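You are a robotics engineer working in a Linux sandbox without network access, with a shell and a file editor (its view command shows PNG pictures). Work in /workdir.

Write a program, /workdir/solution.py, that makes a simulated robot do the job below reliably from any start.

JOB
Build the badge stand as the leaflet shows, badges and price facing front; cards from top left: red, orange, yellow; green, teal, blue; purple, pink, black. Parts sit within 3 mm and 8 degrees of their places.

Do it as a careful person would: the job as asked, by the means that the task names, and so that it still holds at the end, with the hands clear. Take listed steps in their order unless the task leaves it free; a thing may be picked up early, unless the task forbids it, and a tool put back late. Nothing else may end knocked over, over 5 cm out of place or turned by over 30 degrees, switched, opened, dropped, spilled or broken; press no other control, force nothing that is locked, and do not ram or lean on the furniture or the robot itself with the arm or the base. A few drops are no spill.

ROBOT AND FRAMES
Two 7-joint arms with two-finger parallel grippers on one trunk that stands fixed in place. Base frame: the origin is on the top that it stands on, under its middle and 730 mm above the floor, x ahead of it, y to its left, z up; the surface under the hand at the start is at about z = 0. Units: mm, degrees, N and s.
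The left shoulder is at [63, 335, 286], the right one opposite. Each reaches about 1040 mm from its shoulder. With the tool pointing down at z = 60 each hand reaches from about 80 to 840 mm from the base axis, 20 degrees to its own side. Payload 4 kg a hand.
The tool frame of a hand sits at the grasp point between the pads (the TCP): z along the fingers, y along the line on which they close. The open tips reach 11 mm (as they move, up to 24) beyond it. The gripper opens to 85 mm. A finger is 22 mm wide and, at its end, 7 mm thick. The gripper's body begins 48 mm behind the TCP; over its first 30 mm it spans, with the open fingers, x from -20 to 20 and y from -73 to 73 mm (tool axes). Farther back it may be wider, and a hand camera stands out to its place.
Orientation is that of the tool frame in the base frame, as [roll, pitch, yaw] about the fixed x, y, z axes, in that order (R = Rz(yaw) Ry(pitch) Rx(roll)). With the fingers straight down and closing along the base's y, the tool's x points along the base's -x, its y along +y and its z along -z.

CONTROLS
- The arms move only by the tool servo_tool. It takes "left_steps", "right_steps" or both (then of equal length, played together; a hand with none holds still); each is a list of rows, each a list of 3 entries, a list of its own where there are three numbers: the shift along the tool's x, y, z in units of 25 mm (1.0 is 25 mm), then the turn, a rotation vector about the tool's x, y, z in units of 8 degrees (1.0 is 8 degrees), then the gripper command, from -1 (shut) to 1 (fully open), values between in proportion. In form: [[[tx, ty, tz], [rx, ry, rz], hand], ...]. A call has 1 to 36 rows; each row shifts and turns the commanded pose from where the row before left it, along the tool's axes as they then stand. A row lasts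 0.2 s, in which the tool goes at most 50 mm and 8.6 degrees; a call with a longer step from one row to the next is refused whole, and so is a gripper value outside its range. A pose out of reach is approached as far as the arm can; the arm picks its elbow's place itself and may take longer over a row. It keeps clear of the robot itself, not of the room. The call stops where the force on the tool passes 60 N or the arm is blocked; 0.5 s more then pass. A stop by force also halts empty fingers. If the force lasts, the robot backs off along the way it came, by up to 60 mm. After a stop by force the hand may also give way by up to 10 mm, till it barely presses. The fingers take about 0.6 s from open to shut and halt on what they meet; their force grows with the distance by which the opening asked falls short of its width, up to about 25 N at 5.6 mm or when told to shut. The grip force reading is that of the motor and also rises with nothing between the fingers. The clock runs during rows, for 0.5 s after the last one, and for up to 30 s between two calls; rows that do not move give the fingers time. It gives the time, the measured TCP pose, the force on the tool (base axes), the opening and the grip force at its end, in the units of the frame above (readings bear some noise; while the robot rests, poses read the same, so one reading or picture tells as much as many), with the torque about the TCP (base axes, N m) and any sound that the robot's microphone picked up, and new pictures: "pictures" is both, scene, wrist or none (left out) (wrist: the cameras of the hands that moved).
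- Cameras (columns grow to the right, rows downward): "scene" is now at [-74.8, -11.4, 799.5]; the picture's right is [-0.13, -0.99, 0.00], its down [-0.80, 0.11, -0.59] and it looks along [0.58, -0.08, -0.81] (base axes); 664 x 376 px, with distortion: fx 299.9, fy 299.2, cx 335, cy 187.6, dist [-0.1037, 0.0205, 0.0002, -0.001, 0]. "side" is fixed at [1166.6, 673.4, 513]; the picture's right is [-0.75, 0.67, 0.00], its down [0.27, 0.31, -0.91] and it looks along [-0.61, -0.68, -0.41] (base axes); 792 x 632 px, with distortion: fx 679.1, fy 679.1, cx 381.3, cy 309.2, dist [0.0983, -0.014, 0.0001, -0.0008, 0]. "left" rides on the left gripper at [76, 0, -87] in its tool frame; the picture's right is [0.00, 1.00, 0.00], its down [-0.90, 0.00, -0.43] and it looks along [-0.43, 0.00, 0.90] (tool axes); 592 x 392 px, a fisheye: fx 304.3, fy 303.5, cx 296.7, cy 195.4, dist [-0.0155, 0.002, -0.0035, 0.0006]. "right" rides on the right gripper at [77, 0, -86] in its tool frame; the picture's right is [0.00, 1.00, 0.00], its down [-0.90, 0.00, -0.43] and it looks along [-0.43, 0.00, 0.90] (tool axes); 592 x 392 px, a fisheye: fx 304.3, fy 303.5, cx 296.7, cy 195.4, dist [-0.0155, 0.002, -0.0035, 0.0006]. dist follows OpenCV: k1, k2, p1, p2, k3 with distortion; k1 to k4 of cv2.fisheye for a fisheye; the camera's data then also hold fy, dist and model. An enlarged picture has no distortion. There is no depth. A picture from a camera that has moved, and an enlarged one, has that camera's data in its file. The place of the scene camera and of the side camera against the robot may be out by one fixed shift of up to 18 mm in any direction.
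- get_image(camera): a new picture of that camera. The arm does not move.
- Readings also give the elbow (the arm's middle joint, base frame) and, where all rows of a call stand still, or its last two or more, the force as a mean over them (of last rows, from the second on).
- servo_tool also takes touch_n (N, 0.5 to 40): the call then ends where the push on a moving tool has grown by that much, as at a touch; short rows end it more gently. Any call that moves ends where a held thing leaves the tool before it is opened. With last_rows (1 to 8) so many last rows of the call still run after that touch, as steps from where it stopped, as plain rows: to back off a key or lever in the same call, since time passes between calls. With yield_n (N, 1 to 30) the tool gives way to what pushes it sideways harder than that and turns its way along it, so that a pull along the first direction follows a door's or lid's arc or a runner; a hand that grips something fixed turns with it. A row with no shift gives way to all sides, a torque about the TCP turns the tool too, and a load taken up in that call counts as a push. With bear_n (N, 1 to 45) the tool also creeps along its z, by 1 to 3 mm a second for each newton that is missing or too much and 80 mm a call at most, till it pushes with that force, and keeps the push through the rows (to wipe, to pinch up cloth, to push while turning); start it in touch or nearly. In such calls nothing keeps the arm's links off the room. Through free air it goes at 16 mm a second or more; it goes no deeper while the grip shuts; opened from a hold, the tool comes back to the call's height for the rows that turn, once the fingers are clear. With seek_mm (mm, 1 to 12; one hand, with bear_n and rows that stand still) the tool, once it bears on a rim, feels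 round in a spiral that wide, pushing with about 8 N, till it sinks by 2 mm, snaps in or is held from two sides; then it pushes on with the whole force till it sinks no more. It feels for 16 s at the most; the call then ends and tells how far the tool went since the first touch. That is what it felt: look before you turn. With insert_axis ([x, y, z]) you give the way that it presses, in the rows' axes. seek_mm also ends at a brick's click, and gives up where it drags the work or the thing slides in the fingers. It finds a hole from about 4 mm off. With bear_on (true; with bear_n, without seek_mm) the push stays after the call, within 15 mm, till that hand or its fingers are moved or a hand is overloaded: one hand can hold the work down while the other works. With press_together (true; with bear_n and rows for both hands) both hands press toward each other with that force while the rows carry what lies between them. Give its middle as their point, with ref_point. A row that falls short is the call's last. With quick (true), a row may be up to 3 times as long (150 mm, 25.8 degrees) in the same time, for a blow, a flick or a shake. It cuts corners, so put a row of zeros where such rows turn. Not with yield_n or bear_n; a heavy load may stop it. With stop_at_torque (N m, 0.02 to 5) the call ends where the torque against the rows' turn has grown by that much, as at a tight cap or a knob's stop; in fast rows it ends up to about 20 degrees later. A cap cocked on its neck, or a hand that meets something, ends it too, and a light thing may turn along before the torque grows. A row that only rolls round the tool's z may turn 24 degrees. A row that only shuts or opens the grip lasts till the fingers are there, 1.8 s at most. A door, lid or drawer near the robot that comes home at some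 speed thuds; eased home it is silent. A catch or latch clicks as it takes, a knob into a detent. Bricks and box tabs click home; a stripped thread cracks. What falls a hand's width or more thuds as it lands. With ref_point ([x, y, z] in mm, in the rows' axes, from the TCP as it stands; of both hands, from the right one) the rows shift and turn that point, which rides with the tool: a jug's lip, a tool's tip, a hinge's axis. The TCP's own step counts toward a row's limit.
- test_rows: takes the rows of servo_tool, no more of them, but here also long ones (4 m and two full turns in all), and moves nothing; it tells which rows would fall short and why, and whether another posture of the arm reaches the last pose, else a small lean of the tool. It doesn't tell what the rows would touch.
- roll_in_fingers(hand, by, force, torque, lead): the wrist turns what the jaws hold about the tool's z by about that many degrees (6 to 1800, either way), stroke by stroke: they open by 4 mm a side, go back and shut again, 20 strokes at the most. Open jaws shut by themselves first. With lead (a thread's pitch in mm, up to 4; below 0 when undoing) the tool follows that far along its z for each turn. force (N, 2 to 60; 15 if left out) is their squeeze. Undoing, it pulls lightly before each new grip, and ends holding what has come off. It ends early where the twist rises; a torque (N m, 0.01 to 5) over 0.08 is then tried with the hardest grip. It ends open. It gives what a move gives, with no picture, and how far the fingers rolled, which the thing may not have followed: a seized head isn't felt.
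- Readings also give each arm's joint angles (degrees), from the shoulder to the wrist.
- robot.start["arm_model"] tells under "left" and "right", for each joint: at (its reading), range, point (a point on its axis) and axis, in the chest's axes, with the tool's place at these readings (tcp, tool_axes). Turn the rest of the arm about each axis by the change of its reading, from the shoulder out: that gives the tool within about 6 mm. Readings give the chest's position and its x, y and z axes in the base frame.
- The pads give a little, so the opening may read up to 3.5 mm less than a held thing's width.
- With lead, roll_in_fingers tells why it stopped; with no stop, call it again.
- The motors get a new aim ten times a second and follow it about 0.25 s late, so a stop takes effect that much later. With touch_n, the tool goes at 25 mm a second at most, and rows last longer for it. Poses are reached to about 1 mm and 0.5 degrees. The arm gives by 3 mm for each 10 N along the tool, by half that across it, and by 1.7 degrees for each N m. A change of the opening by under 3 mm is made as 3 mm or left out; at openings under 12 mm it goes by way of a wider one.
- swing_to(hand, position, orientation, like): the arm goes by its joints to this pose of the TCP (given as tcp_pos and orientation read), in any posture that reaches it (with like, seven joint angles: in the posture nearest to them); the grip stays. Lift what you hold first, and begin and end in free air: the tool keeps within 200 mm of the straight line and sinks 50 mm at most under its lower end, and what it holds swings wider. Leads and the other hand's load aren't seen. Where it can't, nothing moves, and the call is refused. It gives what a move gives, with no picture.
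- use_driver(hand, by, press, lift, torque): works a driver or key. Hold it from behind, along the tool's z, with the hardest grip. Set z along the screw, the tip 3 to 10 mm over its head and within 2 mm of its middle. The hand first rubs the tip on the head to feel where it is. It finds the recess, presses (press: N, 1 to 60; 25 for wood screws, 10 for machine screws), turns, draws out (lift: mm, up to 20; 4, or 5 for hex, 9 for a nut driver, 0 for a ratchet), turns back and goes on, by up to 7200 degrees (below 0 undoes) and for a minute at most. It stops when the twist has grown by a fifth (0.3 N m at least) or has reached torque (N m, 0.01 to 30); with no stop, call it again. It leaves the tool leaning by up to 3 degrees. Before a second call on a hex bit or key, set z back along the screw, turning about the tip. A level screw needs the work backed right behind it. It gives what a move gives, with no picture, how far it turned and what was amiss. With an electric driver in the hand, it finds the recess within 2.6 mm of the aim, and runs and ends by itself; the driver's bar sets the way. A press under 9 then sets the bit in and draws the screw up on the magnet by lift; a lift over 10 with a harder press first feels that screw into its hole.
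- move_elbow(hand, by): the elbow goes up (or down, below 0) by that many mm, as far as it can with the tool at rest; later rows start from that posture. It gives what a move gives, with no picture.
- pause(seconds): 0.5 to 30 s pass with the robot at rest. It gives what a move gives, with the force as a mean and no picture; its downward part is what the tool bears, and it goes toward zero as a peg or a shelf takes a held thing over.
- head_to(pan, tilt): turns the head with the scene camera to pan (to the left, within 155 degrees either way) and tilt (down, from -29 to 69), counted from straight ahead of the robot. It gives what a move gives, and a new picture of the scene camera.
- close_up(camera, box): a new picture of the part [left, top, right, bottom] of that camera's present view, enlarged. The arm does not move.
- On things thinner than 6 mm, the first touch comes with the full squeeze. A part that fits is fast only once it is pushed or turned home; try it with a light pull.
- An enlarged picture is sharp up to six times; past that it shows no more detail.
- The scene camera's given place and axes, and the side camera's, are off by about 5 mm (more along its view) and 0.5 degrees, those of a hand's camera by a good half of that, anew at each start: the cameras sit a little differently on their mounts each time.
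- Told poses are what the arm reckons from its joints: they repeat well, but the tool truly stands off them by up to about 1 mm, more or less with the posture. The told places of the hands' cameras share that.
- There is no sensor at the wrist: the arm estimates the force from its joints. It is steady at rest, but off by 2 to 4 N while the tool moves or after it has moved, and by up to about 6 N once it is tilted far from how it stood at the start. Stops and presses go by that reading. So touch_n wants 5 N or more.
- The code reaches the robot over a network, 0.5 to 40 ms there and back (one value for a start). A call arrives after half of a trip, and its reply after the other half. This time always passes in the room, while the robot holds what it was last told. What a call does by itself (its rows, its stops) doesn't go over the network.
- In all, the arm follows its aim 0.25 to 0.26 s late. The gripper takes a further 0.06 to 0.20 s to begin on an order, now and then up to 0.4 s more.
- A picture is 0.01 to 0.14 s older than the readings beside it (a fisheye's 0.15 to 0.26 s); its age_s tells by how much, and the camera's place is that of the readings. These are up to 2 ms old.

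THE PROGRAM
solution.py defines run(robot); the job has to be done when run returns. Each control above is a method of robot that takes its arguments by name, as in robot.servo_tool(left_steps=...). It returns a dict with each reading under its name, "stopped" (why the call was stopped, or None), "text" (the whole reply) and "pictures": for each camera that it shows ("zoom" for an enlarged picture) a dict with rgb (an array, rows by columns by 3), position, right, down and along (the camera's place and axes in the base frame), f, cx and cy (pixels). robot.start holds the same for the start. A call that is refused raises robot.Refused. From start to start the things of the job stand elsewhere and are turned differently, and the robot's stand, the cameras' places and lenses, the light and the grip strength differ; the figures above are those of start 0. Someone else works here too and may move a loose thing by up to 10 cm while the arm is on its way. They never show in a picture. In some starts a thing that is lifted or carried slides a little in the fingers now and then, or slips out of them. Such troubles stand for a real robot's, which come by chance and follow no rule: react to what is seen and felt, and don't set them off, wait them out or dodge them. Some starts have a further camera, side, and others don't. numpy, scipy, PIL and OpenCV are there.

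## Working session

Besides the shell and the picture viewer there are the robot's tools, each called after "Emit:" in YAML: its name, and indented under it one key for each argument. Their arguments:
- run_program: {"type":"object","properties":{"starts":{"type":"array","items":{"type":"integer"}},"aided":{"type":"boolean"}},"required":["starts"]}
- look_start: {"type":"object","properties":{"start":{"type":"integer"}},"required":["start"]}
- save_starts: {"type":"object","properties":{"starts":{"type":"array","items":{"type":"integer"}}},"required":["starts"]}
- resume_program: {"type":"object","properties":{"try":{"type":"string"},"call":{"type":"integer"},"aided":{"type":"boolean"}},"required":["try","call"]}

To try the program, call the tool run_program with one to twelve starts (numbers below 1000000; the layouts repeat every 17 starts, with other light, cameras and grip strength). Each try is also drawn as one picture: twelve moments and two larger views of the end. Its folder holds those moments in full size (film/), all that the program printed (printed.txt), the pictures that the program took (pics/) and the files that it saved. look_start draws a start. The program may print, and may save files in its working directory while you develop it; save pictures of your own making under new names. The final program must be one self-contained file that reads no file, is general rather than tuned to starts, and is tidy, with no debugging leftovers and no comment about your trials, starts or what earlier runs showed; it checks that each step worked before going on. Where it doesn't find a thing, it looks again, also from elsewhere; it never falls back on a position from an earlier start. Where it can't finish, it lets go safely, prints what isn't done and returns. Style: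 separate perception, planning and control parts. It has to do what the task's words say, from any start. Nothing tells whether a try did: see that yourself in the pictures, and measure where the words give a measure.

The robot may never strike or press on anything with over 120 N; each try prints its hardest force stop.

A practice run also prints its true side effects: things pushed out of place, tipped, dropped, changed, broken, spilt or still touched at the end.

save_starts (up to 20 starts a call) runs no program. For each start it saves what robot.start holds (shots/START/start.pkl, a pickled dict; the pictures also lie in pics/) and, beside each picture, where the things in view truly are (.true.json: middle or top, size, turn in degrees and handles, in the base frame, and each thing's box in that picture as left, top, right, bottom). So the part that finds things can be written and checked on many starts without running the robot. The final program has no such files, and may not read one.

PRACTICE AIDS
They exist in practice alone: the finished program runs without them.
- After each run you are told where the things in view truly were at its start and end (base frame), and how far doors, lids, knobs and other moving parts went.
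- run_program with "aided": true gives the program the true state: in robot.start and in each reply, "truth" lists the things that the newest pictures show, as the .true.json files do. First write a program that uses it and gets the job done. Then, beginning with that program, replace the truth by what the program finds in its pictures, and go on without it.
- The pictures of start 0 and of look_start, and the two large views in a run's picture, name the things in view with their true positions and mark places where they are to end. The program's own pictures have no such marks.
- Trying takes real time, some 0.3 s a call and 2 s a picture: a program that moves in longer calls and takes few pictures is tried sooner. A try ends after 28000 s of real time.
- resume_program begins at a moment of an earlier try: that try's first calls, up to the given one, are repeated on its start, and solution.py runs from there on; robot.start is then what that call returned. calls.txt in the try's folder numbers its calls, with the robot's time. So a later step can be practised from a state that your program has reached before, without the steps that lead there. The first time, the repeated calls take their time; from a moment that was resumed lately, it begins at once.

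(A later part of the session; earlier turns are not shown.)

```bash
cd /workdir && cat src/b2_parts.py src/c_fit.py
```

```text
# ============================================================================
# The kit.  A part's origin is the middle of its foot, x runs along it, z is up,
# and a printed front faces -y.  The base's origin is the middle of its top and
# its x points to the stand's front.
# ============================================================================

MAT_TOP = 9.0
BASE_SIZE = (178.0, 250.0, 20.0)
CHEEK_SLOT = (-9.0, 98.0)
SLATE_SLOT = 76.0
CHEEK_STEPS = ((46.0, 35.0), (0.0, 65.0), (-46.0, 95.0))
CHEEK_NOTCH = (23.5, 6.0)
RAIL_SIZE = (256.0, 22.0, 22.0)
RAIL_NOTCH = (7.0, 4.0)
CARD_PITCH = 62.0
POST_HOLE = 114.0
POST_LENGTH = 104.0
CARD_ROWS = (("red", "orange", "yellow"), ("green", "teal", "blue"), ("purple", "pink", "black"))


def base_shape():
    shape = Shape()
    a, b, depth = BASE_SIZE[0] / 2, BASE_SIZE[1] / 2, BASE_SIZE[2]
    shape.plate([(-a, -depth), (a, -depth), (a, 0), (-a, 0)], 2 * b, foot=False)
    shape.solid((-a, -b, -depth), (a, b, 0))
    for side in (-1, 1):
        shape.slot(vec(CHEEK_SLOT[0], side * CHEEK_SLOT[1], 0), X * 70.6, Y * 3.2)
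    shape.slot(vec(SLATE_SLOT, 0, 0), X * 1.7, Y * 35.5)
    return shape


def cheek_shape():
    shape = Shape()
    outline, risers = [(-70, 0), (70, 0)], (70, 23, -23, -70)
    for (x, top), front, back in zip(CHEEK_STEPS, risers, risers[1:]):
        near, far, floor = x + CHEEK_NOTCH[0] / 2, x - CHEEK_NOTCH[0] / 2, top - CHEEK_NOTCH[1]
        outline += [(front, top), (near, top), (near, floor), (far, floor), (far, top), (back, top)]
        shape.solid((front, -3, 0), (-70, 3, floor))
        shape.solid((front, -3, 0), (near, 3, top))
        shape.solid((far, -3, 0), (back, 3, top))
    shape.plate(outline, 6.0)
    return shape


def bar_shape(height, notches=()):
    shape = Shape()
    a, b = RAIL_SIZE[0] / 2, RAIL_SIZE[1] / 2
    half, depth = RAIL_NOTCH[0] / 2, RAIL_NOTCH[1]
    cuts = [corner for x in notches for corner in ((x - half, 0), (x - half, depth), (x + half, depth), (x + half, 0))]
    shape.plate([(-a, 0), *cuts, (a, 0), (a, height), (-a, height)], 2 * b + 0.15)
    shape.solid((-a, -b, 0), (a, b, height))
    return shape


def rail_shape(drilled):
    top = RAIL_SIZE[2]
    shape = bar_shape(top, (-CHEEK_SLOT[1], CHEEK_SLOT[1]))
    for x in (-CARD_PITCH, 0, CARD_PITCH):
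        shape.slot(vec(x, 0, top), X * 28.5, Y * 1.1)
    for x in (-POST_HOLE, POST_HOLE) if drilled else ():
        shape.ring(vec(x, 0, top), 6.1, Z, hole=True)
    return shape


def header_shape():
    shape = bar_shape(42.0)
    for side in (-1, 1):
        for a, b, face, inward in shape.frame(vec(0, side * 11.1, 21), X * 120, Z * 17, side * Y):
            shape.edge(a, b, face, face, dark=inward)
    return shape


def sheet_shape(width, thickness, height):
    shape = Shape()
    a, cut = width / 2, 1.5
    shape.plate([(cut - a, 0), (a - cut, 0), (a, cut), (a, height), (-a, height), (-a, cut)], thickness)
    shape.solid((-a, -thickness / 2, 0), (a, thickness / 2, height))
    return shape


def card_shape():
    shape = sheet_shape(56.0, 1.5, 70.0)
    shape.solid((-18, -5.5, 26), (18, 0, 46))
    shape.solid((-12, -5.5, 17), (12, 0, 55))
    return shape


def holder_shape(length, width, height):
    shape = Shape()
    a = length / 2
    shape.plate([(-a, 0), (a, 0), (a, height), (-a, height)], width, foot=False)
    shape.solid((-a, -width / 2, 0), (a, width / 2, height))
    return shape


def leaflet_shape():
    shape = Shape()
    shape.plate([(-210, 0), (210, 0), (210, 297), (-210, 297)], 1.0)
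    shape.solid((-210, 0, 0), (210, 3, 297))
    return shape


class Kind:
    """A sort of part: its shape, the holder it waits in, and how it is gripped and seated.

    `pinches` lists (x, lowest z of the pads, closing across or along the part, width);
    `depth` is how far the part sinks into its place, and `turns` are the ways it fits there;
    `play` is how far it may stray, along and about its axes, while it sits there.
    """

    def __init__(self, name, shape, pinches=(), depth=0.0, turns=(0,), holder=None, play=None):
        self.name, self.shape, self.pinches, self.depth, self.turns = name, shape, pinches, depth, turns
        self.holder = holder
        self.play = np.array(play or (1.0, 1.0, 0.8, 1.5, 0.3, 0.8))
        self.height = shape.corners[:, 2].max()
        self.foot = np.outer((-1, 1), X * shape.corners[:, 0].max())
        self.landmarks = np.vstack([s.landmarks() for s in (shape, holder) if s])


BAR_GRIPS = (0, -20, 20, -45, 45, -66, 66, -76, 76)
BAR_PLAY = (1.0, 1.0, 0.8, 0.4, 0.15, 0.3)
BASE = Kind("base", base_shape(), play=(0.9, 0.9, 0.7, 0.06, 0.06, 0.1))
LEAFLET = Kind("leaflet", leaflet_shape())
CHEEK = Kind("cheek", cheek_shape(), [(-40, 62, Y, 6), (-52, 62, Y, 6)], 12.0, holder=holder_shape(80, 26.6, 14),
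             play=(1.0, 1.0, 0.8, 0.6, 0.1, 0.2))
RAIL = Kind("plain rail", rail_shape(False), [(x, 4, Y, 22) for x in BAR_GRIPS], 10.0, (0, 180), play=BAR_PLAY)
DRILLED = Kind("drilled rail", rail_shape(True), RAIL.pinches, 10.0, (0, 180), play=BAR_PLAY)
CARD = Kind("card", card_shape(), [(0, 57.5, Y, 1.5)], 11.0, holder=holder_shape(48, 16.3, 10))
POST = Kind("dowel", Rod(6.0, POST_LENGTH, 1.2), [(0, 74, Y, 12)], 14.0, range(0, 360, 45), holder=Rod(14, 18, 0.3),
            play=(1.0, 1.0, 0.8, 1.0, 1.0, 0.01))
HEADER = Kind("header", header_shape(), [(x, 16, Y, 22) for x in BAR_GRIPS], 16.0, (0, 180), play=BAR_PLAY)
SLATE = Kind("price slate", sheet_shape(70.0, 3.0, 32.0), [(0, 13, X, 70)], 7.0, holder=holder_shape(48, 15.8, 12))
KIT = {HEADER: 1, RAIL: 2, DRILLED: 1, CHEEK: 2, POST: 2, CARD: 9, SLATE: 1}


class Part(Body):
    def __init__(self, kind, at):
        super().__init__(kind.name, kind.shape, at)
        self.kind = kind
        self.tint = None

    def holders(self):
        """The holder that a part of this kind would wait in here."""
        return [Body("holder", self.kind.holder, levelled(self.pose))] if self.kind.holder else []


# ============================================================================
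# The robot's hand, in its tool frame.
# ============================================================================

CAMERA_MOUNT = shift(76.5, 0, -86.2) @ turn(Z, 90) @ turn(X, -25.5)
PAD_HALF = 11.0


def fingertip(opening):
    """How far the tips reach beyond the grasp point."""
    return 24.5 - 57.15 * (1 - math.sqrt(1 - ((opening / 2 - 6) / 57.15) ** 2))


@functools.lru_cache(maxsize=None)
def hand_shape(opening, pads=True):
    shape = Shape()
    inner, tip, knuckle = opening / 2, fingertip(opening), 64 + opening * 10 / 85
    for s in (-1, 1):
        if pads:
            shape.solid((-PAD_HALF, s * inner, tip - 38), (PAD_HALF, s * (inner + 6.6), tip))
            shape.solid((-9, s * inner, tip - 38), (9, s * (inner + 13.5), tip - 6))
        shape.solid((-14, s * (inner + 1), tip - 44), (14, s * (inner + 20), tip - 37))
        heights = np.linspace(tip - 43, -70, 6)
        outer = np.minimum(np.linspace(inner + 30, knuckle + 8, 6), knuckle)
        for i, within in enumerate(np.linspace(inner + 1, 4, 6)[1:]):
            wide = 14 if i == 0 else 20
            shape.solid((-wide, s * max(within, 4), heights[i + 1]), (wide, s * outer[i + 1], heights[i]))
    shape.solid((-20, -42, -100), (20, 42, -48))
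    shape.solid((-39, -39, -145), (39, 39, -100))
    shape.solid((-47, -47, -355), (47, 47, -145))
    shape.solid((-57, -20, -123), (-30, 20, -82))
    shape.solid((62, -16, -116), (100, 16, -82))
    shape.solid((40, -47, -178), (88, 47, -138))
    return shape


def link_body(a, b, radius):
    along = unit(b - a)
    side = unit(np.cross(Z + 0.01 * X, along))
    length = np.linalg.norm(b - a)
    frame = pose(np.array([along, side, np.cross(along, side)]).T, a)
    return Body("arm", block((-radius, -radius, -radius), (length, radius, radius)), frame)


class Picture:
    """One picture with its camera; `pose` has the camera's right, down and along as axes."""

    def __init__(self, data, mount=None, screens=()):
        self.rgb = cv2.GaussianBlur(np.asarray(data["rgb"], np.float32), (0, 0), 0.8)
        self.size = vec(*self.rgb.shape[1::-1])
        axes = Rotation.from_matrix(np.array([data[k] for k in ("right", "down", "along")], float).T)
        self.stance = Body("stance", None, pose(axes.as_matrix(), data["position"]))
        self.mount = mount or Body("mount", None, np.eye(4))
        self.focal = vec(data["f"], data.get("fy") or data["f"])
        self.centre = vec(data["cx"], data["cy"])
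        self.lens = data.get("model")
        self.dist = data.get("dist")
        self.screens = list(screens)

    @property
    def pose(self):
        return self.stance.pose @ self.mount.pose

    def project(self, points):
        p = apply(inv(self.pose), points)
        xy, depth = p[..., :2], p[..., 2:]
        if self.lens == "fisheye":
            r = np.maximum(np.linalg.norm(xy, axis=-1, keepdims=True), 1e-9)
            angle = np.arctan2(r, depth)
            xy = xy / r * angle * np.polyval([*self.dist[::-1], 1], np.minimum(angle, 1.3) ** 2)
        else:
            xy = xy / np.maximum(depth, 1e-3)
            if self.lens:
                r2 = np.minimum((xy ** 2).sum(-1, keepdims=True), 3.0)
                xy = xy * (1 + self.dist[0] * r2 + self.dist[1] * r2 ** 2)
        return xy * self.focal + self.centre - 0.5

    def holds(self, uv, margin=3.0):
        inside = ((uv > margin) & (uv < self.size - 1 - margin)).all(-1)
        if self.lens == "fisheye":
            inside &= np.linalg.norm((uv - self.centre) / self.focal, axis=-1) < 1.0
        return inside

    def sample(self, uv, image=None):
        flat = uv.reshape(-1, uv.shape[-2], 2).astype(np.float32)
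        image = self.rgb if image is None else image
        out = cv2.remap(image, flat, None, cv2.INTER_LINEAR, borderMode=cv2.BORDER_REPLICATE)
        return out.reshape(*uv.shape[:-1], *image.shape[2:])


def hidden(points, eye, body, grow):
    """Which of the points the body hides from the eye."""
    back = inv(body.pose)
    start = apply(back, points)[:, None]
    ray = apply(back, eye) - start
    ray[np.abs(ray) < 1e-6] = 1e-6
    centres, halves = body.shape.solids
    t1, t2 = (centres - halves - grow - start) / ray, (centres + halves + grow - start) / ray
    enter, leave = np.minimum(t1, t2).max(-1), np.maximum(t1, t2).min(-1)
    return ((enter < leave) & (leave > 0) & (leave < 1)).any(1)


class Probes:
    """The pieces of one body's edges that one picture shows."""

    def __init__(self, picture, body, others):
        self.picture, self.body = picture, body
        eye = picture.pose[:3, 3]
        local_eye = apply(inv(body.pose), eye)
        rows = body.shape.probes(local_eye)
        mid = (rows[:, 0:3] + rows[:, 3:6]) / 2
        distance = np.linalg.norm(local_eye - mid, axis=1)
        facing = (rows[:, 6:12].reshape(-1, 2, 3) * unit(local_eye - mid)[:, None]).sum(-1)
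        breadth = facing * rows[:, 15:17] * (picture.focal[0] / distance)[:, None]
        sliver = (facing.min(1) > 0) & (breadth.min(1) < 3.5)
        a, b, mid = (apply(body.pose, p) for p in (rows[:, 0:3], rows[:, 3:6], mid))
        ua, ub = picture.project(a), picture.project(b)
        keep = (facing.max(1) > 0.05) & ~sliver & picture.holds(ua) & picture.holds(ub)
        keep &= np.linalg.norm(ub - ua, axis=1) > 0.25 * np.linalg.norm(b - a, axis=1) * picture.focal[0] / distance
        for other in list(others) + picture.screens:
            if keep.any() and not (other is body and isinstance(body.shape, Rod)):
                ends = hidden(np.vstack([a[keep], b[keep]]), eye, other, -0.2 if other is body else 0.6)
                keep[keep] = ~ends.reshape(2, -1).any(0)
        self.keep, self.mid, self.ends = keep, mid[keep], (ua[keep], ub[keep])
        self.uv = picture.project(self.mid)
        self.normal = unit(ub - ua)[keep][:, ::-1] * vec(-1, 1)
        self.per_mm = picture.focal[0] / distance[keep]
        self.noise = np.hypot(0.6, 0.1 * self.per_mm)
        self.run = unit(rows[keep, 3:6] - rows[keep, 0:3])
        self.match = np.zeros(keep.sum())
        self.slope = np.stack([((picture.project(self.mid + 0.1 * axis) - self.uv) * self.normal).sum(1) / 0.1
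                               for axis in (X, Y, Z)], 1)
        self.dark = np.sign(((rows[keep, 12:15] @ body.pose[:3, :3].T) * self.slope).sum(1))

    def __len__(self):
        return len(self.mid)

    def jacobian(self, frame):
        """Pixels across the edge for each mm and degree that the points move in `frame`."""
        R = frame[:3, :3]
        return np.hstack([self.slope @ R, np.radians(np.cross(self.mid - frame[:3, 3], self.slope)) @ R])

    def steps(self, reach, count):
        """The strongest steps in colour across each probe: their offsets in pixels and strengths (0 to 1)."""
        offsets = np.arange(-math.ceil(reach.max()) - 2, math.ceil(reach.max()) + 3)
        along = np.linspace(0, 1, 7)[None, :, None, None]
        a, b = (e[:, None, None] for e in self.ends)
        uv = a + along * (b - a) + offsets[:, None] * self.normal[:, None, None]
        colour = self.picture.sample(uv).mean(1)
        change = (colour[:, 2:] - colour[:, :-2]) / (colour[:, 1:-1].mean(-1, keepdims=True) + 25)
        plain = np.sqrt((change ** 2).mean(-1))
        signed = np.maximum(-self.dark[:, None] * change.mean(-1), 0)
        force = np.where(self.dark[:, None] == 0, plain, signed)
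        before, here, after = force[:, :-2], force[:, 1:-1], force[:, 2:]
        peak = (here > before) & (here >= after) & (np.abs(offsets[2:-2]) <= reach[:, None])
        where = offsets[2:-2] + 0.5 * (after - before) / np.maximum(2 * here - before - after, 1e-9)
        strength = peak * here ** 2 / (here ** 2 + 0.05 ** 2) * (here > 0.02)
        best = np.argsort(-strength * np.exp(-(offsets[2:-2] / reach[:, None]) ** 2), axis=1)[:, :count]
        return np.take_along_axis(where * peak, best, 1), np.take_along_axis(strength, best, 1)


class Fit:
    """Moves bodies and cameras until the bodies' edges lie on the edges in the pictures.

    `free` maps each frame that may move (a body, a picture's stance, a camera's mount) to how
    unsure it is: six spreads along and about its own axes, or a covariance.  Bodies that are
    not free pin the pictures down; `others` only hide things.
    """

    def __init__(self, pictures, bodies, free, others=(), starts=24):
        self.pictures, self.bodies = pictures, list(bodies)
        self.others = self.bodies + [b for b in others if b not in self.bodies]
        self.slots = {frame: slice(6 * i, 6 * i + 6) for i, frame in enumerate(free)}
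        self.prior = np.zeros((6 * len(free), 6 * len(free)))
        for frame, spread in free.items():
            spread = np.asarray(spread, float)
            self.prior[self.slots[frame], self.slots[frame]] = spread if spread.ndim == 2 else np.diag(spread ** 2)
        self.prior += 1e-8 * np.eye(len(self.prior))
        self.origin = {frame: frame.pose.copy() for frame in free}
        self.cover = self.prior
        self.sets = []
        self.solve(starts)

    def solve(self, starts):
        for share, count in ((1.0, starts), (0.2, 4), (0.0, 1)):
            self.gather()
            if self.sets:
                self.improve(share, count)

    def gather(self):
        self.sets = [p for picture in self.pictures for body in self.bodies
                     if len(p := Probes(picture, body, self.others))]

    def improve(self, share, starts):
        rows = [self.rows(p) for p in self.sets]
        J = np.vstack(rows)
        doubt = [share * np.sqrt(((r @ self.prior) * r).sum(1)) for r in rows]
        found = [p.steps(np.minimum(2.5 * d + 4, 70), 8 if share else 3) for p, d in zip(self.sets, doubt)]
        where, strength = (np.vstack(part) for part in zip(*found))
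        noise = np.concatenate([p.noise for p in self.sets])
        doubt = np.concatenate(doubt)
        moved = np.concatenate([untwist(inv(self.origin[f]) @ f.pose) for f in self.slots])
        pull = np.linalg.inv(self.prior)
        guesses = np.random.default_rng(0).normal(size=(starts, len(pull))) @ np.linalg.cholesky(self.prior).T
        guesses *= 0.8 * share
        guesses[0] = 0
        best = None
        for step in guesses:
            for heat in (0.5, 0.35, 0.25, 0.17, 0.11, 0.07, 0.04, 0.02, 0, 0, 0):
                width = np.hypot(noise, heat * doubt)
                vote = strength * np.exp(-0.5 * ((where - (J @ step)[:, None]) / (1.3 * width[:, None])) ** 2)
                total = vote.sum(1)
                aim = (vote * where).sum(1) / (total + 1e-9)
                weight = total / (total + 0.3) / width ** 2 / 3
                normal = J.T @ (J * weight[:, None]) + pull
                step = np.linalg.solve(normal, J.T @ (weight * aim) - pull @ moved)
            score = vote.max(1).sum() - 0.5 * (step + moved) @ pull @ (step + moved)
            if best is None or score > best[0]:
                best = score, step, normal, vote.max(1)
        self.score, step, normal, match = best
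        self.cover = np.linalg.inv(normal)
        for frame, slot in self.slots.items():
            frame.pose = frame.pose @ twist(step[slot])
        for probes, part in zip(self.sets, np.split(match, np.cumsum([len(p) for p in self.sets]))):
            probes.match = part

    def rows(self, probes):
        J = np.zeros((len(probes), len(self.prior)))
        picture = probes.picture
        for frame, at, sign in ((probes.body, probes.body.pose, 1), (picture.stance, picture.stance.pose, -1),
                                (picture.mount, picture.pose, -1)):
            if frame in self.slots:
                J[:, self.slots[frame]] = sign * probes.jacobian(at)
        return J

    def shown(self, body):
        return sum(len(p) for p in self.sets if p.body is body)

    def support(self, body, axis=None):
        """The share of the body's edges that the pictures bear out, or of those across one of its axes."""
        found = expected = 0.0
        for p in self.sets:
            if p.body is body:
                weight = np.ones(len(p)) if axis is None else np.abs(p.run @ axis) < 0.7
                found, expected = found + weight @ p.match, expected + weight.sum()
        return found / (expected + 0.5)

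    def doubt(self, body, points):
        """How unsure the places of these points of the body are, at worst."""
        cover = self.cover[self.slots[body], self.slots[body]]
        levers = [np.hstack([np.eye(3), np.radians(np.cross(np.eye(3), point)).T]) for point in points]
        return max(math.sqrt(np.trace(lever @ cover @ lever.T)) for lever in levers)


class Forecast(Fit):
    """How sure a fit would be from pictures that are not taken yet."""

    def solve(self, starts):
        self.gather()
        normal = np.linalg.inv(self.prior)
        for probes in self.sets:
            J = self.rows(probes) / np.maximum(probes.noise, 0.3 * probes.per_mm)[:, None]
            normal += J.T @ J / 3
        self.cover = np.linalg.inv(normal)
```

```bash
cd /workdir && cat src/c2_search.py src/c3_find.py src/d_kin.py
```

```text
class Survey:
    """Wide pictures laid onto level planes, to search a whole region for a shape."""

    CELL = 2.0

    def __init__(self, pictures, low, high, known=()):
        self.pictures = pictures
        xs, ys = (np.arange(a, b, self.CELL) for a, b in zip(low, high))
        self.grid = np.stack([*np.meshgrid(xs, ys, indexing="ij"), np.zeros((len(xs), len(ys)))], -1)
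        self.padded = [cv2.getOptimalDFTSize(n + 80) for n in self.grid.shape[:2]]
        self.fields = [self.edge_field(p, known) for p in pictures]
        self.levels = {}

    @staticmethod
    def edge_field(picture, known):
        """For each pixel the edge's direction and strength as a tensor, and whether nothing known is there."""
        level = picture.rgb.mean(-1, keepdims=True) + 25
        dv, du = (2 * g / level for g in np.gradient(picture.rgb, axis=(0, 1)))
        tensor = np.stack([(du * du).mean(-1), (du * dv).mean(-1), (dv * dv).mean(-1)], -1)
        tensor = cv2.GaussianBlur(tensor, (0, 0), 1.0)
        tensor /= tensor[..., :1] + tensor[..., 2:] + 0.07 ** 2
        open_view = np.ones(level.shape[:2], np.uint8)
        for body in [*picture.screens, *known]:
            for corners in body.corners().reshape(-1, 8, 3):
                points = (corners[:, None] + corners[None]).reshape(-1, 3) / 2
                if apply(inv(picture.pose), points)[:, 2].min() > 15:
                    cv2.fillConvexPoly(open_view, cv2.convexHull(picture.project(points).astype(np.int32)), 0)
        return np.dstack([tensor, cv2.erode(open_view, np.ones((5, 5)))]).astype(np.float32)

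    def mat(self, base):
        """The cells on the mat: the rectangle round what has the tint of the ground beside the base."""
        outside = (np.abs(apply(inv(base.pose), self.grid)[..., :2]) - vec(*BASE_SIZE[:2]) / 2).max(-1)
        votes = np.zeros(outside.shape)
        for picture, field in zip(self.pictures, self.fields):
            uv = picture.project(self.grid + MAT_TOP * Z)
            seen = picture.holds(uv) & (picture.sample(uv, field)[..., 3] > 0.5)
            colour = picture.sample(uv) + 3
            tint = np.log(colour[..., 1] / colour[..., 0])
            beside = seen & (outside > 15) & (outside < 45)
            if beside.sum() > 500:
                votes += seen * np.where(np.abs(tint - np.percentile(tint[beside], 65)) < 0.22, 1, -0.7)
        labels, _ = ndimage.label(ndimage.binary_opening(votes > 0, iterations=3) | (outside < 15))
        cells = np.argwhere(labels == labels[np.unravel_index(outside.argmin(), outside.shape)])
        outline = cv2.boxPoints(cv2.minAreaRect(cells[:, ::-1].astype(np.int32))).astype(np.int32)
        return cv2.fillConvexPoly(np.zeros(outside.shape, np.uint8), outline, 1) > 0

    def level(self, z):
        """Spectra of the evidence for level edges (by direction) and for upright ones at that height."""
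        if z not in self.levels:
            lying = standing = count = 0
            for picture, field in zip(self.pictures, self.fields):
                uv = picture.project(self.grid + z * Z)
                uu, uv_, vv, seen = np.moveaxis(picture.sample(uv, field), -1, 0)
                seen = seen * picture.holds(uv)
                a, b = np.gradient(uv[..., 0]), np.gradient(uv[..., 1])
                xx, xy, yy = (uu * a[i] * a[j] + uv_ * (a[i] * b[j] + b[i] * a[j]) + vv * b[i] * b[j]
                              for i, j in ((0, 0), (0, 1), (1, 1)))
                edge = seen * (uu + vv) * (xx - yy + 2j * xy) / (xx + yy + 1e-9)
                away = (self.grid - picture.pose[:3, 3]) @ np.array([1, 1j, 0])
                lying = lying + edge
                standing = standing - (edge * np.conj(away) ** 2).real / (np.abs(away) ** 2 + 30 ** 2)
                count = count + seen
            self.levels[z] = [scipy.fft.fft2((m / (count + 0.5)).astype(np.complex64), self.padded)
                              for m in (lying, standing)]
        return self.levels[z]

    def scores(self, rows, T):
        """How well the pictures show these probes at pose T, for each shift of T over the grid."""
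        mid = apply(T, (rows[:, 0:3] + rows[:, 3:6]) / 2)
        run = (rows[:, 3:6] - rows[:, 0:3]) @ T[:3, :3].T
        weight = np.linalg.norm(run, axis=1)
        rise = np.abs(unit(run)[:, 2])
        standing = rise > 0.95
        upward = (rows[:, 6:12].reshape(-1, 2, 3) @ T[2, :3]).max(1) > 0.3
        heights = np.where(rise > 0.3, np.round(mid[:, 2] / 12) * 12, np.round(mid[:, 2]))
        value = np.where(standing, 1, -np.conj(unit(run[:, :2]) @ np.array([1, 1j])) ** 2) * weight
        used = np.where(standing, mid[:, 2] > T[2, 3] + 14, upward) & (mid[:, 2] < 130)
        cells = np.round(-mid[:, :2] / self.CELL).astype(int) % self.padded
        total = 0
        for which, z in set(zip(standing[used].astype(int), heights[used])):
            group = used & (standing == which) & (heights == z)
            kernel = np.zeros(self.padded, np.complex64)
            np.add.at(kernel, tuple(cells[group].T), value[group])
            total = total + scipy.fft.fft2(kernel) * self.level(z)[which]
        return scipy.fft.ifft2(total).real[:self.grid.shape[0], :self.grid.shape[1]] / weight[used].sum()

    def candidates(self, kind, rest, yaws, count, area=True):
        """The likeliest poses of a thing that lies as `rest` says, turned by one of the yaws."""
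        best, best_yaw = np.full(self.grid.shape[:2], -np.inf), np.zeros(self.grid.shape[:2])
        for yaw in yaws:
            score = self.scores(kind.landmarks, turn(Z, yaw) @ rest)
            best_yaw[score > best] = yaw
            best = np.maximum(best, score)
        peaks = np.argwhere((best == ndimage.maximum_filter(best, 11)) & area)
        peaks = peaks[np.argsort(-best[tuple(peaks.T)])[:count]]
        return [upright(*self.grid[i, j], best_yaw[i, j]) @ rest for i, j in peaks]


REGION = ((200, -480), (930, 480))
STANCE_DOUBT = (0.6, 0.6, 0.6, 0.06, 0.06, 0.06)
CARD_TINTS = {
    "red": (0.81, 0.31, 0.3), "orange": (1.05, 0.63, 0.34), "yellow": (1.08, 0.94, 0.38),
    "green": (0.43, 0.66, 0.44), "teal": (0.3, 0.61, 0.65), "blue": (0.32, 0.45, 0.74),
    "purple": (0.52, 0.39, 0.66), "pink": (1.02, 0.69, 0.82), "black": (0.26, 0.26, 0.27),
}


def patch(xs, ys, zs):
    return np.array(list(itertools.product(xs, ys, zs)), float)


def colours_at(body, points, face, picture, others):
    """The colours that the picture shows at these points of one of the body's faces."""
    points, eye = apply(body.pose, points), picture.pose[:3, 3]
    uv = picture.project(points)
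    keep = picture.holds(uv) & (unit(eye - points) @ body.pose[:3, :3] @ face > 0.3)
    for other in [o for o in others if o is not body] + picture.screens:
        keep &= ~hidden(points, eye, other, 1.0)
    return picture.sample(uv[keep]) + 3 if keep.any() else np.zeros((0, 3))


def is_drilled(rail, pictures, others):
    """Whether the rail's top is dark where the dowel holes would be."""
    ratios = []
    for picture, end in itertools.product(pictures, (-1, 1)):
        hole = colours_at(rail, patch(end * POST_HOLE + vec(-2, 2), (-2, 2), [22]), Z, picture, others)
        wood = colours_at(rail, patch(end * vec(97, 101), (-5, 5), [22]), Z, picture, others)
        if len(hole) and len(wood):
            ratios.append(np.median(hole) / np.median(wood))
    return bool(ratios) and np.median(ratios) < 0.68


def find_base(pictures, mounts):
    """Finds the base and, since it lies level on the mat, how the hand cameras sit on their mounts."""
    rest = shift(z=MAT_TOP + BASE_SIZE[2])
    for at in Survey(pictures, *REGION).candidates(BASE, rest, range(0, 360, 2), 3):
        base = Part(BASE, at)
        for mount in mounts:
            mount.pose = np.eye(4)
        free = {base: (5, 5, 0.3, 0.05, 0.05, 1.5), **{mount: (4, 4, 7, 0.4, 0.4, 0.4) for mount in mounts}}
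        if Fit(pictures, [base], free, starts=48).support(base) > 0.65:
            return base
    return None


def calibrate(base, pictures, mounts):
    free = {base: (2, 2, 0.2, 0.03, 0.03, 0.5), **{mount: (3, 3, 3, 0.3, 0.3, 0.3) for mount in mounts}}
    free.update({picture.stance: (0.4, 0.4, 0.4, 0.04, 0.04, 0.04) for picture in pictures})
    Fit(pictures, [base], free, starts=6)


def locate(kind, count, pictures, known, area, rest, yaws, spread):
    """Up to `count` things of that kind that the pictures bear out, clear of what is known."""
    trials = []
    survey = Survey(pictures, *REGION, known)
    for at in survey.candidates(kind, rest, yaws, 2 * count + 8, area):
        group = [Part(kind, at)]
        group += group[0].holders()
        if clearance(group, known) > -3:
            fit = Fit(pictures, group, dict.fromkeys(group, spread), known, starts=8)
            shown = [fit.shown(body) for body in group]
            trials.append((np.dot(shown, [fit.support(body) for body in group]) / (sum(shown) + 20), group))
    found, taken = [], []
    for support, group in sorted(trials, key=lambda trial: -trial[0]):
        if support > 0.38 and len(found) < count and clearance(group, taken) > 1:
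            found.append(group[0])
            taken += group
    return found


class Scene:
    """The base, the parts and whatever else stands on the table."""

    def __init__(self, base, pictures):
        self.base = base
        self.parts = []
        self.mat = Survey(pictures, *REGION, [base]).mat(base)
        self.fixtures = locate(LEAFLET, 1, pictures, [base], ~self.mat, shift(z=3) @ turn(X, -29),
                               range(56, 126, 2), (5, 3, 2, 2, 0.2, 1))

    def bodies(self, *without):
        return [body for body in (self.base, *self.parts, *self.fixtures) if body not in without]

    def of(self, *kinds):
        return [part for part in self.parts if part.kind in kinds]

    def lacking(self, *kinds):
        return sum(KIT[kind] for kind in kinds or KIT) - len(self.of(*kinds or KIT))

    def search(self, pictures):
        """Adds the parts that are still lacking, as far as the pictures show them."""
        for kinds, step, span in (((HEADER,), 1.5, 180), ((RAIL, DRILLED), 1.5, 180), ((CHEEK,), 3, 360),
                                  ((POST,), 360, 360), ((CARD,), 6, 180), ((SLATE,), 6, 180)):
            kind, count = kinds[0], self.lacking(*kinds)
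            if count <= 0:
                continue
            area, spread = (self.mat, (2, 2, 0.5, 1.5, 0.3, 2)) if kind.holder else (True, (3, 2, 4, 1, 1, 1))
            for part in locate(kind, count, pictures, self.bodies(), area, shift(z=MAT_TOP),
                               np.arange(0, span, step), spread):
                if kind is RAIL and is_drilled(part, pictures, self.bodies()):
                    part = Part(DRILLED, part.pose)
                if self.lacking(part.kind) > 0:
                    self.parts.append(part)
                    self.fixtures += part.holders()

    def read_print(self, sheet, picture):
        """Turns the belief about a card or the slate so that its print is its front, and notes its tint."""
        if apply(inv(sheet.pose), picture.pose[:3, 3])[1] > 0:
            sheet.pose = sheet.pose @ turn(Z, 180)
        others = self.bodies(sheet)
        if sheet.kind is SLATE:
            face = colours_at(sheet, patch(np.linspace(-28, 28, 40), [-1.5], range(14, 26)), -Y, picture, others)
            if len(face) < 200:
                return
            sheet.tint = np.median(face, 0)
            printed = np.percentile(face.mean(1), 95) > 1.6 * np.percentile(face.mean(1), 25)
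        else:
            rim = colours_at(sheet, patch(range(-22, 23, 4), [-0.75], (63, 65, 67)), -Y, picture, others)
            label = colours_at(sheet, patch((-22, -20, 20, 22), [-0.75], (52, 54, 56)), -Y, picture, others)
            if len(rim) < 18 or len(label) < 5:
                return
            sheet.tint, white = np.median(rim, 0), np.median(label, 0)
            printed = (white / sheet.tint).max() > 1.3
            sheet.tint = sheet.tint / (white if printed else np.percentile(picture.rgb, 97, axis=(0, 1)))
        if not printed:
            sheet.pose = sheet.pose @ turn(Z, 180)

    def name_cards(self):
        """Gives each card the colour name that suits its tint, using each name once."""
        cards = self.of(CARD)
        seen, known = np.log([card.tint + 0.1 for card in cards]), np.log(np.array([*CARD_TINTS.values()]) + 0.1)
        seen += known.mean(0) - seen.mean(0)
        for card, name in zip(*linear_sum_assignment(((seen[:, None] - known) ** 2).sum(-1))):
            cards[card].name = f"{[*CARD_TINTS][name]} card"


# ============================================================================
# Planning: postures, paths, grips and viewpoints.
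# ============================================================================

LIFT = 22.0
HIGH_HOVER = 12.0
LOW_HOVER = 4.0
HOLD_DOUBT = (2.0, 0.5, 2.0, 0.4, 2.0, 0.4)


class Kinematics:
    """One arm's joints: where they put the tool, and the elbow-up posture for a tool pose."""

    def __init__(self, start, hand):
        model = start["arm_model"][hand]
        chest = pose(np.array(start["chest axes"], float).T, start["chest position"])
        self.zero = np.array(model["at"], float)
        self.limits = np.array(model["range"], float)
        self.points = apply(chest, model["point"])
        self.axes = unit(np.array(model["axis"], float) @ chest[:3, :3].T)
        tool_axes = Rotation.from_matrix(np.array(model["tool_axes"], float).T).as_matrix()
        self.tool = chest @ pose(tool_axes, model["tcp"])
        self.shoulder = self.points[1]
        self.wrist_back = np.linalg.norm(self.points[5] - self.tool[:3, 3])
        self.spin_sign = np.sign(self.axes[6] @ self.tool[:3, 2])
        stretched = self.chain(vec(0, 0, 0, 0, 0, 0, 0))[1]
        self.upper = np.linalg.norm(stretched[3] - stretched[1])
        self.span = np.linalg.norm(stretched[5] - stretched[1])

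    def chain(self, joints):
        """The tool's pose, and a point on and the direction of each joint's axis."""
        rots = Rotation.from_rotvec(np.radians(joints - self.zero)[:, None] * self.axes).as_matrix()
        T, points, axes = np.eye(4), [], []
        for R, point, axis in zip(rots, self.points, self.axes):
            points.append(T[:3, :3] @ point + T[:3, 3])
            axes.append(T[:3, :3] @ axis)
            T = T @ pose(R, point - R @ point)
        return T @ self.tool, np.array(points), np.array(axes)

    def wrist(self, T):
        return T[:3, 3] - self.wrist_back * T[:3, 2]

    def slack(self, T):
        """How much farther the arm could stretch."""
        return self.span - np.linalg.norm(self.wrist(T) - self.shoulder)

    def elbow(self, T):
        line = self.wrist(T) - self.shoulder
        length = min(np.linalg.norm(line), self.span)
        along = (length ** 2 + self.upper ** 2 - (self.span - self.upper) ** 2) / (2 * length)
        up = unit(np.cross(np.cross(line, Z), line))
        return self.shoulder + along * unit(line) + math.sqrt(max(self.upper ** 2 - along ** 2, 0)) * up

    def drawn_in(self, T, slack=15.0):
        """T, moved level toward the shoulder as far as it takes to reach it."""
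        inward = unit((self.shoulder - self.wrist(T)) * vec(1, 1, 0))
        for _ in range(60):
            if self.slack(T) >= slack:
                break
            T = shift(*5 * inward) @ T
        return T

    def posture(self, T):
        """Joint angles for the pose with the elbow over the arm's line, or None."""
        if self.slack(T) < 4:
            return None
        wrist = self.wrist(T) - self.shoulder
        q = vec(math.degrees(math.atan2(wrist[1], wrist[0])) * self.axes[0][2], 35, 0, 75, 0, 70, 0)
        local = self.chain(q)[0][:3, :3].T @ T[:3, :3]
        q[6] = self.spin_sign * math.degrees(math.atan2(local[1, 0] - local[0, 1], local[0, 0] + local[1, 1]))
        free = [0, 1, 3, 4, 5, 6]
        for _ in range(40):
            now, points, axes = self.chain(q)
            error = np.concatenate([(T[:3, 3] - now[:3, 3]) / 300, np.radians(rotvec(T @ inv(now)))])
            if np.abs(error).max() < 1e-3:
                q[6] = (q[6] + 180) % 360 - 180
                inside = (q > self.limits[:, 0] + 3) & (q < self.limits[:, 1] - 3)
                return q if inside.all() else None
            J = np.vstack([np.cross(axes, now[:3, 3] - points).T / 300, axes.T])[:, free]
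            step = np.degrees(np.linalg.solve(J.T @ J + 1e-4 * np.eye(6), J.T @ error))
            q[free] += step * min(1.0, 25 / np.abs(step).max())
        return None

    def reaches(self, T, slack=8.0):
        """Whether T can be held with room to spare in every joint."""
        joints = self.posture(T) if self.slack(T) >= slack else None
        return joints is not None and abs(joints[6]) < 140 and abs(joints[5]) < 108 and abs(joints[4]) < 110

    def line(self, A, B):
        """The way from A to B as a function of 0 to 1, turning the wrist the way its joint allows."""
        ends = [self.posture(T) for T in (A, B)] if gap(A, B)[1] > 30 else [None]
        spin = 0.0 if any(q is None for q in ends) else self.spin_sign * (ends[1][6] - ends[0][6])
        step = untwist(inv(A) @ B @ turn(Z, -spin))
        whirl = np.linalg.norm(step[3:] + spin * Z) + 0.2 * min(np.linalg.norm(step[3:]), abs(spin))
        return (lambda s: A @ twist(step * s) @ turn(Z, spin * s)), np.linalg.norm(step[:3]), whirl

    def rows(self, start, waypoints, pace):
        """Poses one row apart through the waypoints, starting and ending each stretch gently."""
        poses = []
        for A, B in zip([start] + waypoints, waypoints):
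            way, length, whirl = self.line(A, B)
            effort = max(length / pace, whirl / 7.5)
            speeds = np.ones(max(1, math.ceil(effort)))
            if length > 30 and pace > 20 or whirl > 12:
                speeds = np.concatenate([[0.4], np.ones(max(1, math.ceil(effort - 0.7))), [0.3]])
            poses += [way(s) for s in np.cumsum(speeds) / speeds.sum()]
        return poses


def look_pose(target, distance, heading, dip, above=8.0):
    """The tool pose whose camera sees the target from that far, `dip` below level and `above` its middle."""
    T = tool_down(heading, 90 - dip - 25.5 + above)
    sight = apply(turn(Z, heading) @ turn(Y, dip), X)
    return shift(*(np.asarray(target, float) - distance * sight - T[:3, :3] @ CAMERA_MOUNT[:3, 3])) @ T
```

```bash
cd /workdir && cat src/e_plan.py src/f_control.py
```

```text
class Seat:
    """A place in the stand: the kind of part it takes, the seats that carry it, and the part once it is in."""

    def __init__(self, name, kind, bearers=(), mouth=None):
        self.name, self.kind, self.bearers, self.mouth = name, kind, bearers, mouth
        self.part = None
        self.turn = 0

    def carriers(self):
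        return [seat.part for seat in self.bearers]

    def goal(self, above=None):
        """The part's pose when it is home, or when its foot is that far above the mouth."""
        mouth = self.mouth(*(part.pose for part in self.carriers()))
        return mouth @ shift(z=-self.kind.depth if above is None else above) @ turn(Z, self.turn)

    def error(self, part, above=None):
        """The part's offset from its goal, in the goal's axes."""
        return untwist(inv(self.goal(above)) @ part.pose)

    def scope(self, part):
        """Points round the part and the nearby bits of what carries it."""
        back = inv(self.goal(0))
        reach = np.abs(self.kind.shape.corners).max(0) + 32
        near = [np.clip(apply(back, carrier.corners()), -reach, reach) for carrier in self.carriers()]
        return np.vstack([part.corners(), *(apply(inv(back), points) for points in near)])


def leaflet_steps(base):
    """The seats in the leaflet's order.  Facing the stand's front, left to right is along the base's y."""

    def fixed(T):
        return lambda carrier: carrier @ T

    def bridging(point):
        return lambda left, right: spanning(apply(left, point), apply(right, point))

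    ground = Seat("base", BASE)
    ground.part = base
    sides = (("left", -1), ("right", 1))
    cheeks = [Seat(f"{name} cheek", CHEEK, [ground], fixed(shift(CHEEK_SLOT[0], s * CHEEK_SLOT[1])))
              for name, s in sides]
    rails = [Seat(f"{name} rail", kind, cheeks, bridging(vec(x, 0, top)))
             for name, kind, (x, top) in zip(("low", "middle", "top"), (RAIL, RAIL, DRILLED), CHEEK_STEPS)]
    cards = [Seat(f"{colour} card", CARD, [rail], fixed(shift((i - 1) * CARD_PITCH, 0, RAIL_SIZE[2])))
             for row, rail in zip(CARD_ROWS, rails[::-1]) for i, colour in enumerate(row)]
    posts = [Seat(f"{name} dowel", POST, rails[-1:], fixed(shift(s * POST_HOLE, 0, RAIL_SIZE[2]))) for name, s in sides]
    header = Seat("header", HEADER, posts, bridging(vec(0, 0, POST_LENGTH)))
    slate = Seat("price slate", SLATE, [ground], fixed(shift(SLATE_SLOT) @ turn(Z, 90)))
    return [*cheeks, *rails, *cards, *posts, header, slate]


class Grip:
    """A way for one arm to hold a part: the tool's pose in the part's frame, and the jaws' width."""

    def __init__(self, arm, part, pinch, heading, lean):
        x, low, _, self.width = pinch
        self.arm, self.part = arm, part
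        tool, tip = tool_down(heading, lean), fingertip(self.width)
        pad = tool[:3, 2] * (tip - 8)
        height = low - tip * tool[2, 2] + PAD_HALF * abs(tool[2, 0])
        self.tool = shift(x - pad[0], -pad[1], height) @ tool
        self.opening = self.pick_turn = self.place_turn = self.cost = None

    def at(self, part_pose):
        return part_pose @ self.tool


def squared(hold, planned):
    """The part's pose in the hand once the pads have centred it and turned it flat against them."""
    step = untwist(hold @ inv(planned))
    return twist(step * vec(1, 0, 1, 0, 1, 0)) @ planned


def doubt_in_hand(hold, spread):
    """Spreads along and about the tool's axes at the pads, as a covariance in the held part's axes."""
    pads = inv(hold) @ shift(z=12)
    R, lever = pads[:3, :3], np.cross(np.eye(3), pads[:3, 3])
    carry = np.block([[R, np.radians(lever @ R)], [np.zeros((3, 3)), R]])
    return carry @ np.diag(np.square(spread)) @ carry.T


def grip_options(arms, part):
    """Grips on the part with their costs: upright, central and by the nearer arm is cheapest."""
    first = part.kind.pinches[0][0]
    for arm, pinch, flip, lean in itertools.product(arms, part.kind.pinches, (0, 180), range(-45, 46, 5)):
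        cost = abs(lean) / 8 + abs(pinch[0] - first) / 25 - arm.sign * part.pose[1, 3] / 400
        yield cost, (arm, part, pinch, flip + (90 if pinch[2] is X else 0), lean)


def workable(grip, at, turns, lift, obstacles, margin):
    """The turn of the part, and the widest opening, with which the hand reaches and fits there."""
    kin, part = grip.arm.kin, grip.part
    options = [(turn_, grip.at(at @ turn(Z, turn_))) for turn_ in turns]
    for turn_, T in sorted(options, key=lambda option: -option[1][0, 0] - kin.slack(option[1]) / 100):
        if kin.slack(raised(T, lift)) > 6 and kin.reaches(T) and kin.reaches(raised(T, lift), 6):
            for opening in (grip.width + 2 * spare for spare in (7.5, 5.5, 4)):
                own = Body("hand", hand_shape(round(grip.width), False), grip.tool)
                if separation(own, part.moved(np.eye(4))) > 0.5 and \
                        clearance(grip.arm.bodies(T, opening), obstacles) >= margin:
                    return turn_, opening
    return None


def choose_grip(arms, part, seat, scene):
    """The cheapest grip on the part that works both where it is and at the seat, or None."""
    options = sorted(grip_options(arms, part), key=lambda option: option[0])
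    obstacles, kind = scene.bodies(part), seat.kind
    for margin in (3.5, 1.5):
        for cost, option in options:
            grip = Grip(*option)
            pick = workable(grip, levelled(part.pose), kind.turns, LIFT, obstacles, margin)
            place = pick and workable(grip, seat.goal(), kind.turns, kind.depth + HIGH_HOVER, obstacles, margin)
            if place:
                grip.pick_turn, grip.place_turn, grip.opening = pick[0], place[0], min(pick[1], place[1])
                grip.cost = cost - margin
                return grip
    return None


def choose_part(arms, parts, seat, twin, scene):
    """The grip on whichever part suits the seat, bearing in mind that the other must suit its twin."""
    plans = []
    for part in parts:
        grip = choose_grip(arms, part, seat, scene)
        if grip:
            rest = [choose_grip(arms, other, twin, scene) for other in parts if twin and other is not part]
            plans.append((grip.cost + sum(later.cost if later else 20 for later in rest), grip))
    return min(plans, key=lambda plan: plan[0])[1] if plans else None


def room(arm, T, obstacles, other):
    """How far the arm and its load stay from the things, and less by a margin from the other arm."""
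    movers = arm.laden(T)
    return min(clearance(movers, obstacles), clearance(movers, other, 60) - 20)


def route(arm, goal, obstacles, other):
    """Waypoints that take the arm up, across and down to the goal clear of everything, or None."""
    kin = arm.kin

    def clear(A, B, margin):
        way, length, whirl = kin.line(A, B)
        stops = (way(s) for s in np.linspace(0, 1, 2 + int(length / 20 + whirl / 6)))
        return all(kin.slack(T) > 2 and room(arm, T, obstacles, other) >= margin for T in stops)

    ends = (arm.aim, goal)
    margins = [min(8.0, room(arm, T, obstacles, other) - 1.5) for T in ends]
    if margins[1] < -3:
        return None
    for height in np.arange(max(T[2, 3] for T in ends), 420, 20):
        tops = [kin.drawn_in(at_height(T, height), min(15, kin.slack(T))) for T in ends]
        if clear(*tops, 16) and all(clear(T, top, margin) for T, top, margin in zip(ends, tops, margins)):
            return [T for T, before in zip([*tops, goal], [arm.aim, *tops]) if max(gap(before, T)) > 0.5]
    return None


def parked(arm):
    return shift(480, arm.sign * 320, 330) @ tool_down(-arm.sign * 90)


def viewpoints(arm, target, obstacles, other, headings, dips, distances):
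    """Poses from which the arm can look at the target, well clear of everything."""
    for heading, dip, distance, above in itertools.product(headings, dips, distances, (8, -12)):
        T = look_pose(target, distance, heading, dip, above)
        if arm.kin.slack(T) > 12 and T[2, 2] < -0.6 and T[2, 3] > 120:
            bodies = arm.bodies(T, 85)
            if clearance(bodies, obstacles) > 25 and clearance(bodies, other, 60) > 45 and arm.kin.reaches(T):
                yield T


def lookouts(observer, worker, worker_poses, seat, part, obstacles):
    """Poses for the observer, sorted by how well they and the worker's camera pin down the hovering part."""
    held = part.moved(seat.goal(LOW_HOVER))
    at_work = worker.bodies(worker_poses[0], seat.kind.pinches[0][3])
    busy = [body for T in worker_poses for body in worker.bodies(T, 40)]

    def doubt(T):
        views = [worker.view(worker_poses[0], at_work), observer.view(T, at_work + observer.bodies(T, 85))]
        free = {held: doubt_in_hand(inv(worker_poses[0]) @ held.pose, HOLD_DOUBT), views[1].stance: STANCE_DOUBT}
        return Forecast(views, [held, *seat.carriers()], free, obstacles).doubt(held, seat.kind.foot)

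    headings = -observer.sign * np.arange(50, 211, 20)
    options = [(doubt(T), T) for T in viewpoints(observer, held.pose[:3, 3], [*obstacles, held], busy,
                                                 headings, (35, 50, 65), (240, 320, 400))]
    stay = observer.bodies(observer.aim, 85)
    if clearance(stay, [*obstacles, held]) > 25 and clearance(stay, busy, 60) > 45:
        options.append((0.85 * doubt(observer.aim), observer.aim))
    return [T for _, T in sorted(options, key=lambda option: option[0])]


# ============================================================================
# Control: one arm's motion, grip and camera.
# ============================================================================


class Trouble(Exception):
    """A step did not work."""


class Arm:
    """Drives one arm and remembers what it was last told and what it holds."""

    def __init__(self, robot, side, readings):
        self.robot, self.side, self.readings = robot, side, readings
        self.kin = Kinematics(robot.start, side)
        self.mount = Body("mount", None, np.eye(4))
        self.lens = Picture(robot.start["pictures"][side], self.mount)
        self.sign = 1 if side == "left" else -1
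        self.aim = self.pose
        self.opening = 85.0
        self.load = None
        self.hold = None

    def read(self, name):
        return self.readings[f"{self.side}_{name}"]

    @property
    def pose(self):
        return pose(Rotation.from_euler("xyz", self.read("orientation"), degrees=True).as_matrix(), self.read("tcp_pos"))

    @property
    def width(self):
        return min(max(self.read("gripper_width"), 0.0), 85.0)

    def bodies(self, T=None, opening=None):
        """The hand and forearm as they stand, or as they would stand at T."""
        elbow = vec(*self.read("elbow")) if T is None else self.kin.elbow(T)
        T = self.pose if T is None else T
        hand = Body("hand", hand_shape(round(self.width if opening is None else opening)), T)
        return [hand, link_body(self.kin.wrist(T), elbow, 50)]

    def laden(self, T):
        """The hand, the forearm and the load, as they would stand at T."""
        if self.load is None:
            return self.bodies(T, max(self.width, self.opening))
        return self.bodies(T) + [self.load.moved(T @ self.hold)]

    def call(self, action, **arguments):
        reply = action(**arguments)
        self.readings.update(reply)
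        if self.load is not None:
            self.load.pose = self.pose @ self.hold
        return reply["stopped"]

    def follow(self, poses, rest=0, **options):
        """Goes through the poses, one a row, then rests; returns why it stopped early, if it did."""
        grip = float(np.clip(self.opening / 42.5 - 1, -1, 1))
        poses = list(poses) + [poses[-1] if len(poses) else self.aim] * rest
        for first in range(0, len(poses), 36):
            batch = [self.aim] + poses[first:first + 36]
            steps = [untwist(inv(a) @ b) for a, b in zip(batch, batch[1:])]
            rows = [[(step[:3] / 25).tolist(), (step[3:] / 8).tolist(), grip] for step in steps]
            stopped = self.call(self.robot.servo_tool, **{f"{self.side}_steps": rows}, pictures="none", **options)
            distance, angle = gap(batch[-1], self.pose)
            if stopped or "bear_n" in options or distance > 25 or angle > 10:
                self.aim = self.pose
                return stopped
            self.aim = batch[-1]
        return None

    def move(self, waypoints, rest=2, pace=45.0, **options):
        """Runs smoothly through the waypoints."""
        stopped = self.follow(self.kin.rows(self.aim, waypoints, pace), rest, **options)
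        if not stopped and rest >= 2:
            self.aim = blend(self.aim, self.pose, 0.4)
        return stopped

    def creep(self, T):
        """Goes to a pose close by; the arm ignores the smallest steps, so it comes in from above."""
        return self.move([raised(T, 3), T], 3, pace=4)

    def swing(self, T):
        """Goes to T by the joints, into the elbow-up posture."""
        angles = Rotation.from_matrix(T[:3, :3]).as_euler("xyz", degrees=True)
        self.call(self.robot.swing_to, hand=self.side, position=T[:3, 3].tolist(), orientation=angles.tolist(),
                  like=self.kin.posture(T).tolist())
        self.aim = self.pose

    def grip(self, opening):
        self.opening = opening
        self.follow([], rest=3)

    def view(self, T, screens=()):
        """What the camera would cover with the tool at T."""
        view = copy.copy(self.lens)
        view.stance, view.screens = Body("stance", None, T @ CAMERA_MOUNT), list(screens)
        return view

    def box_around(self, points, margin=8.0):
        """The part of the camera's picture that holds the points."""
        view = self.view(self.pose)
        uv = view.project(points)
        low, high = uv.min(0) - margin, uv.max(0) + margin
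        low, high = np.clip(low, 0, view.size - 41), np.clip(high, 40, view.size - 1)
        return [*low.tolist(), *np.maximum(high, low + 40).tolist()]

    def picture(self, screens, points=None):
        """A wide picture, or a close-up of the points."""
        if points is None:
            data = self.robot.get_image(camera=self.side)["pictures"][self.side]
        else:
            data = self.robot.close_up(camera=self.side, box=self.box_around(points))["pictures"]["zoom"]
        return Picture(data, self.mount, screens)
```

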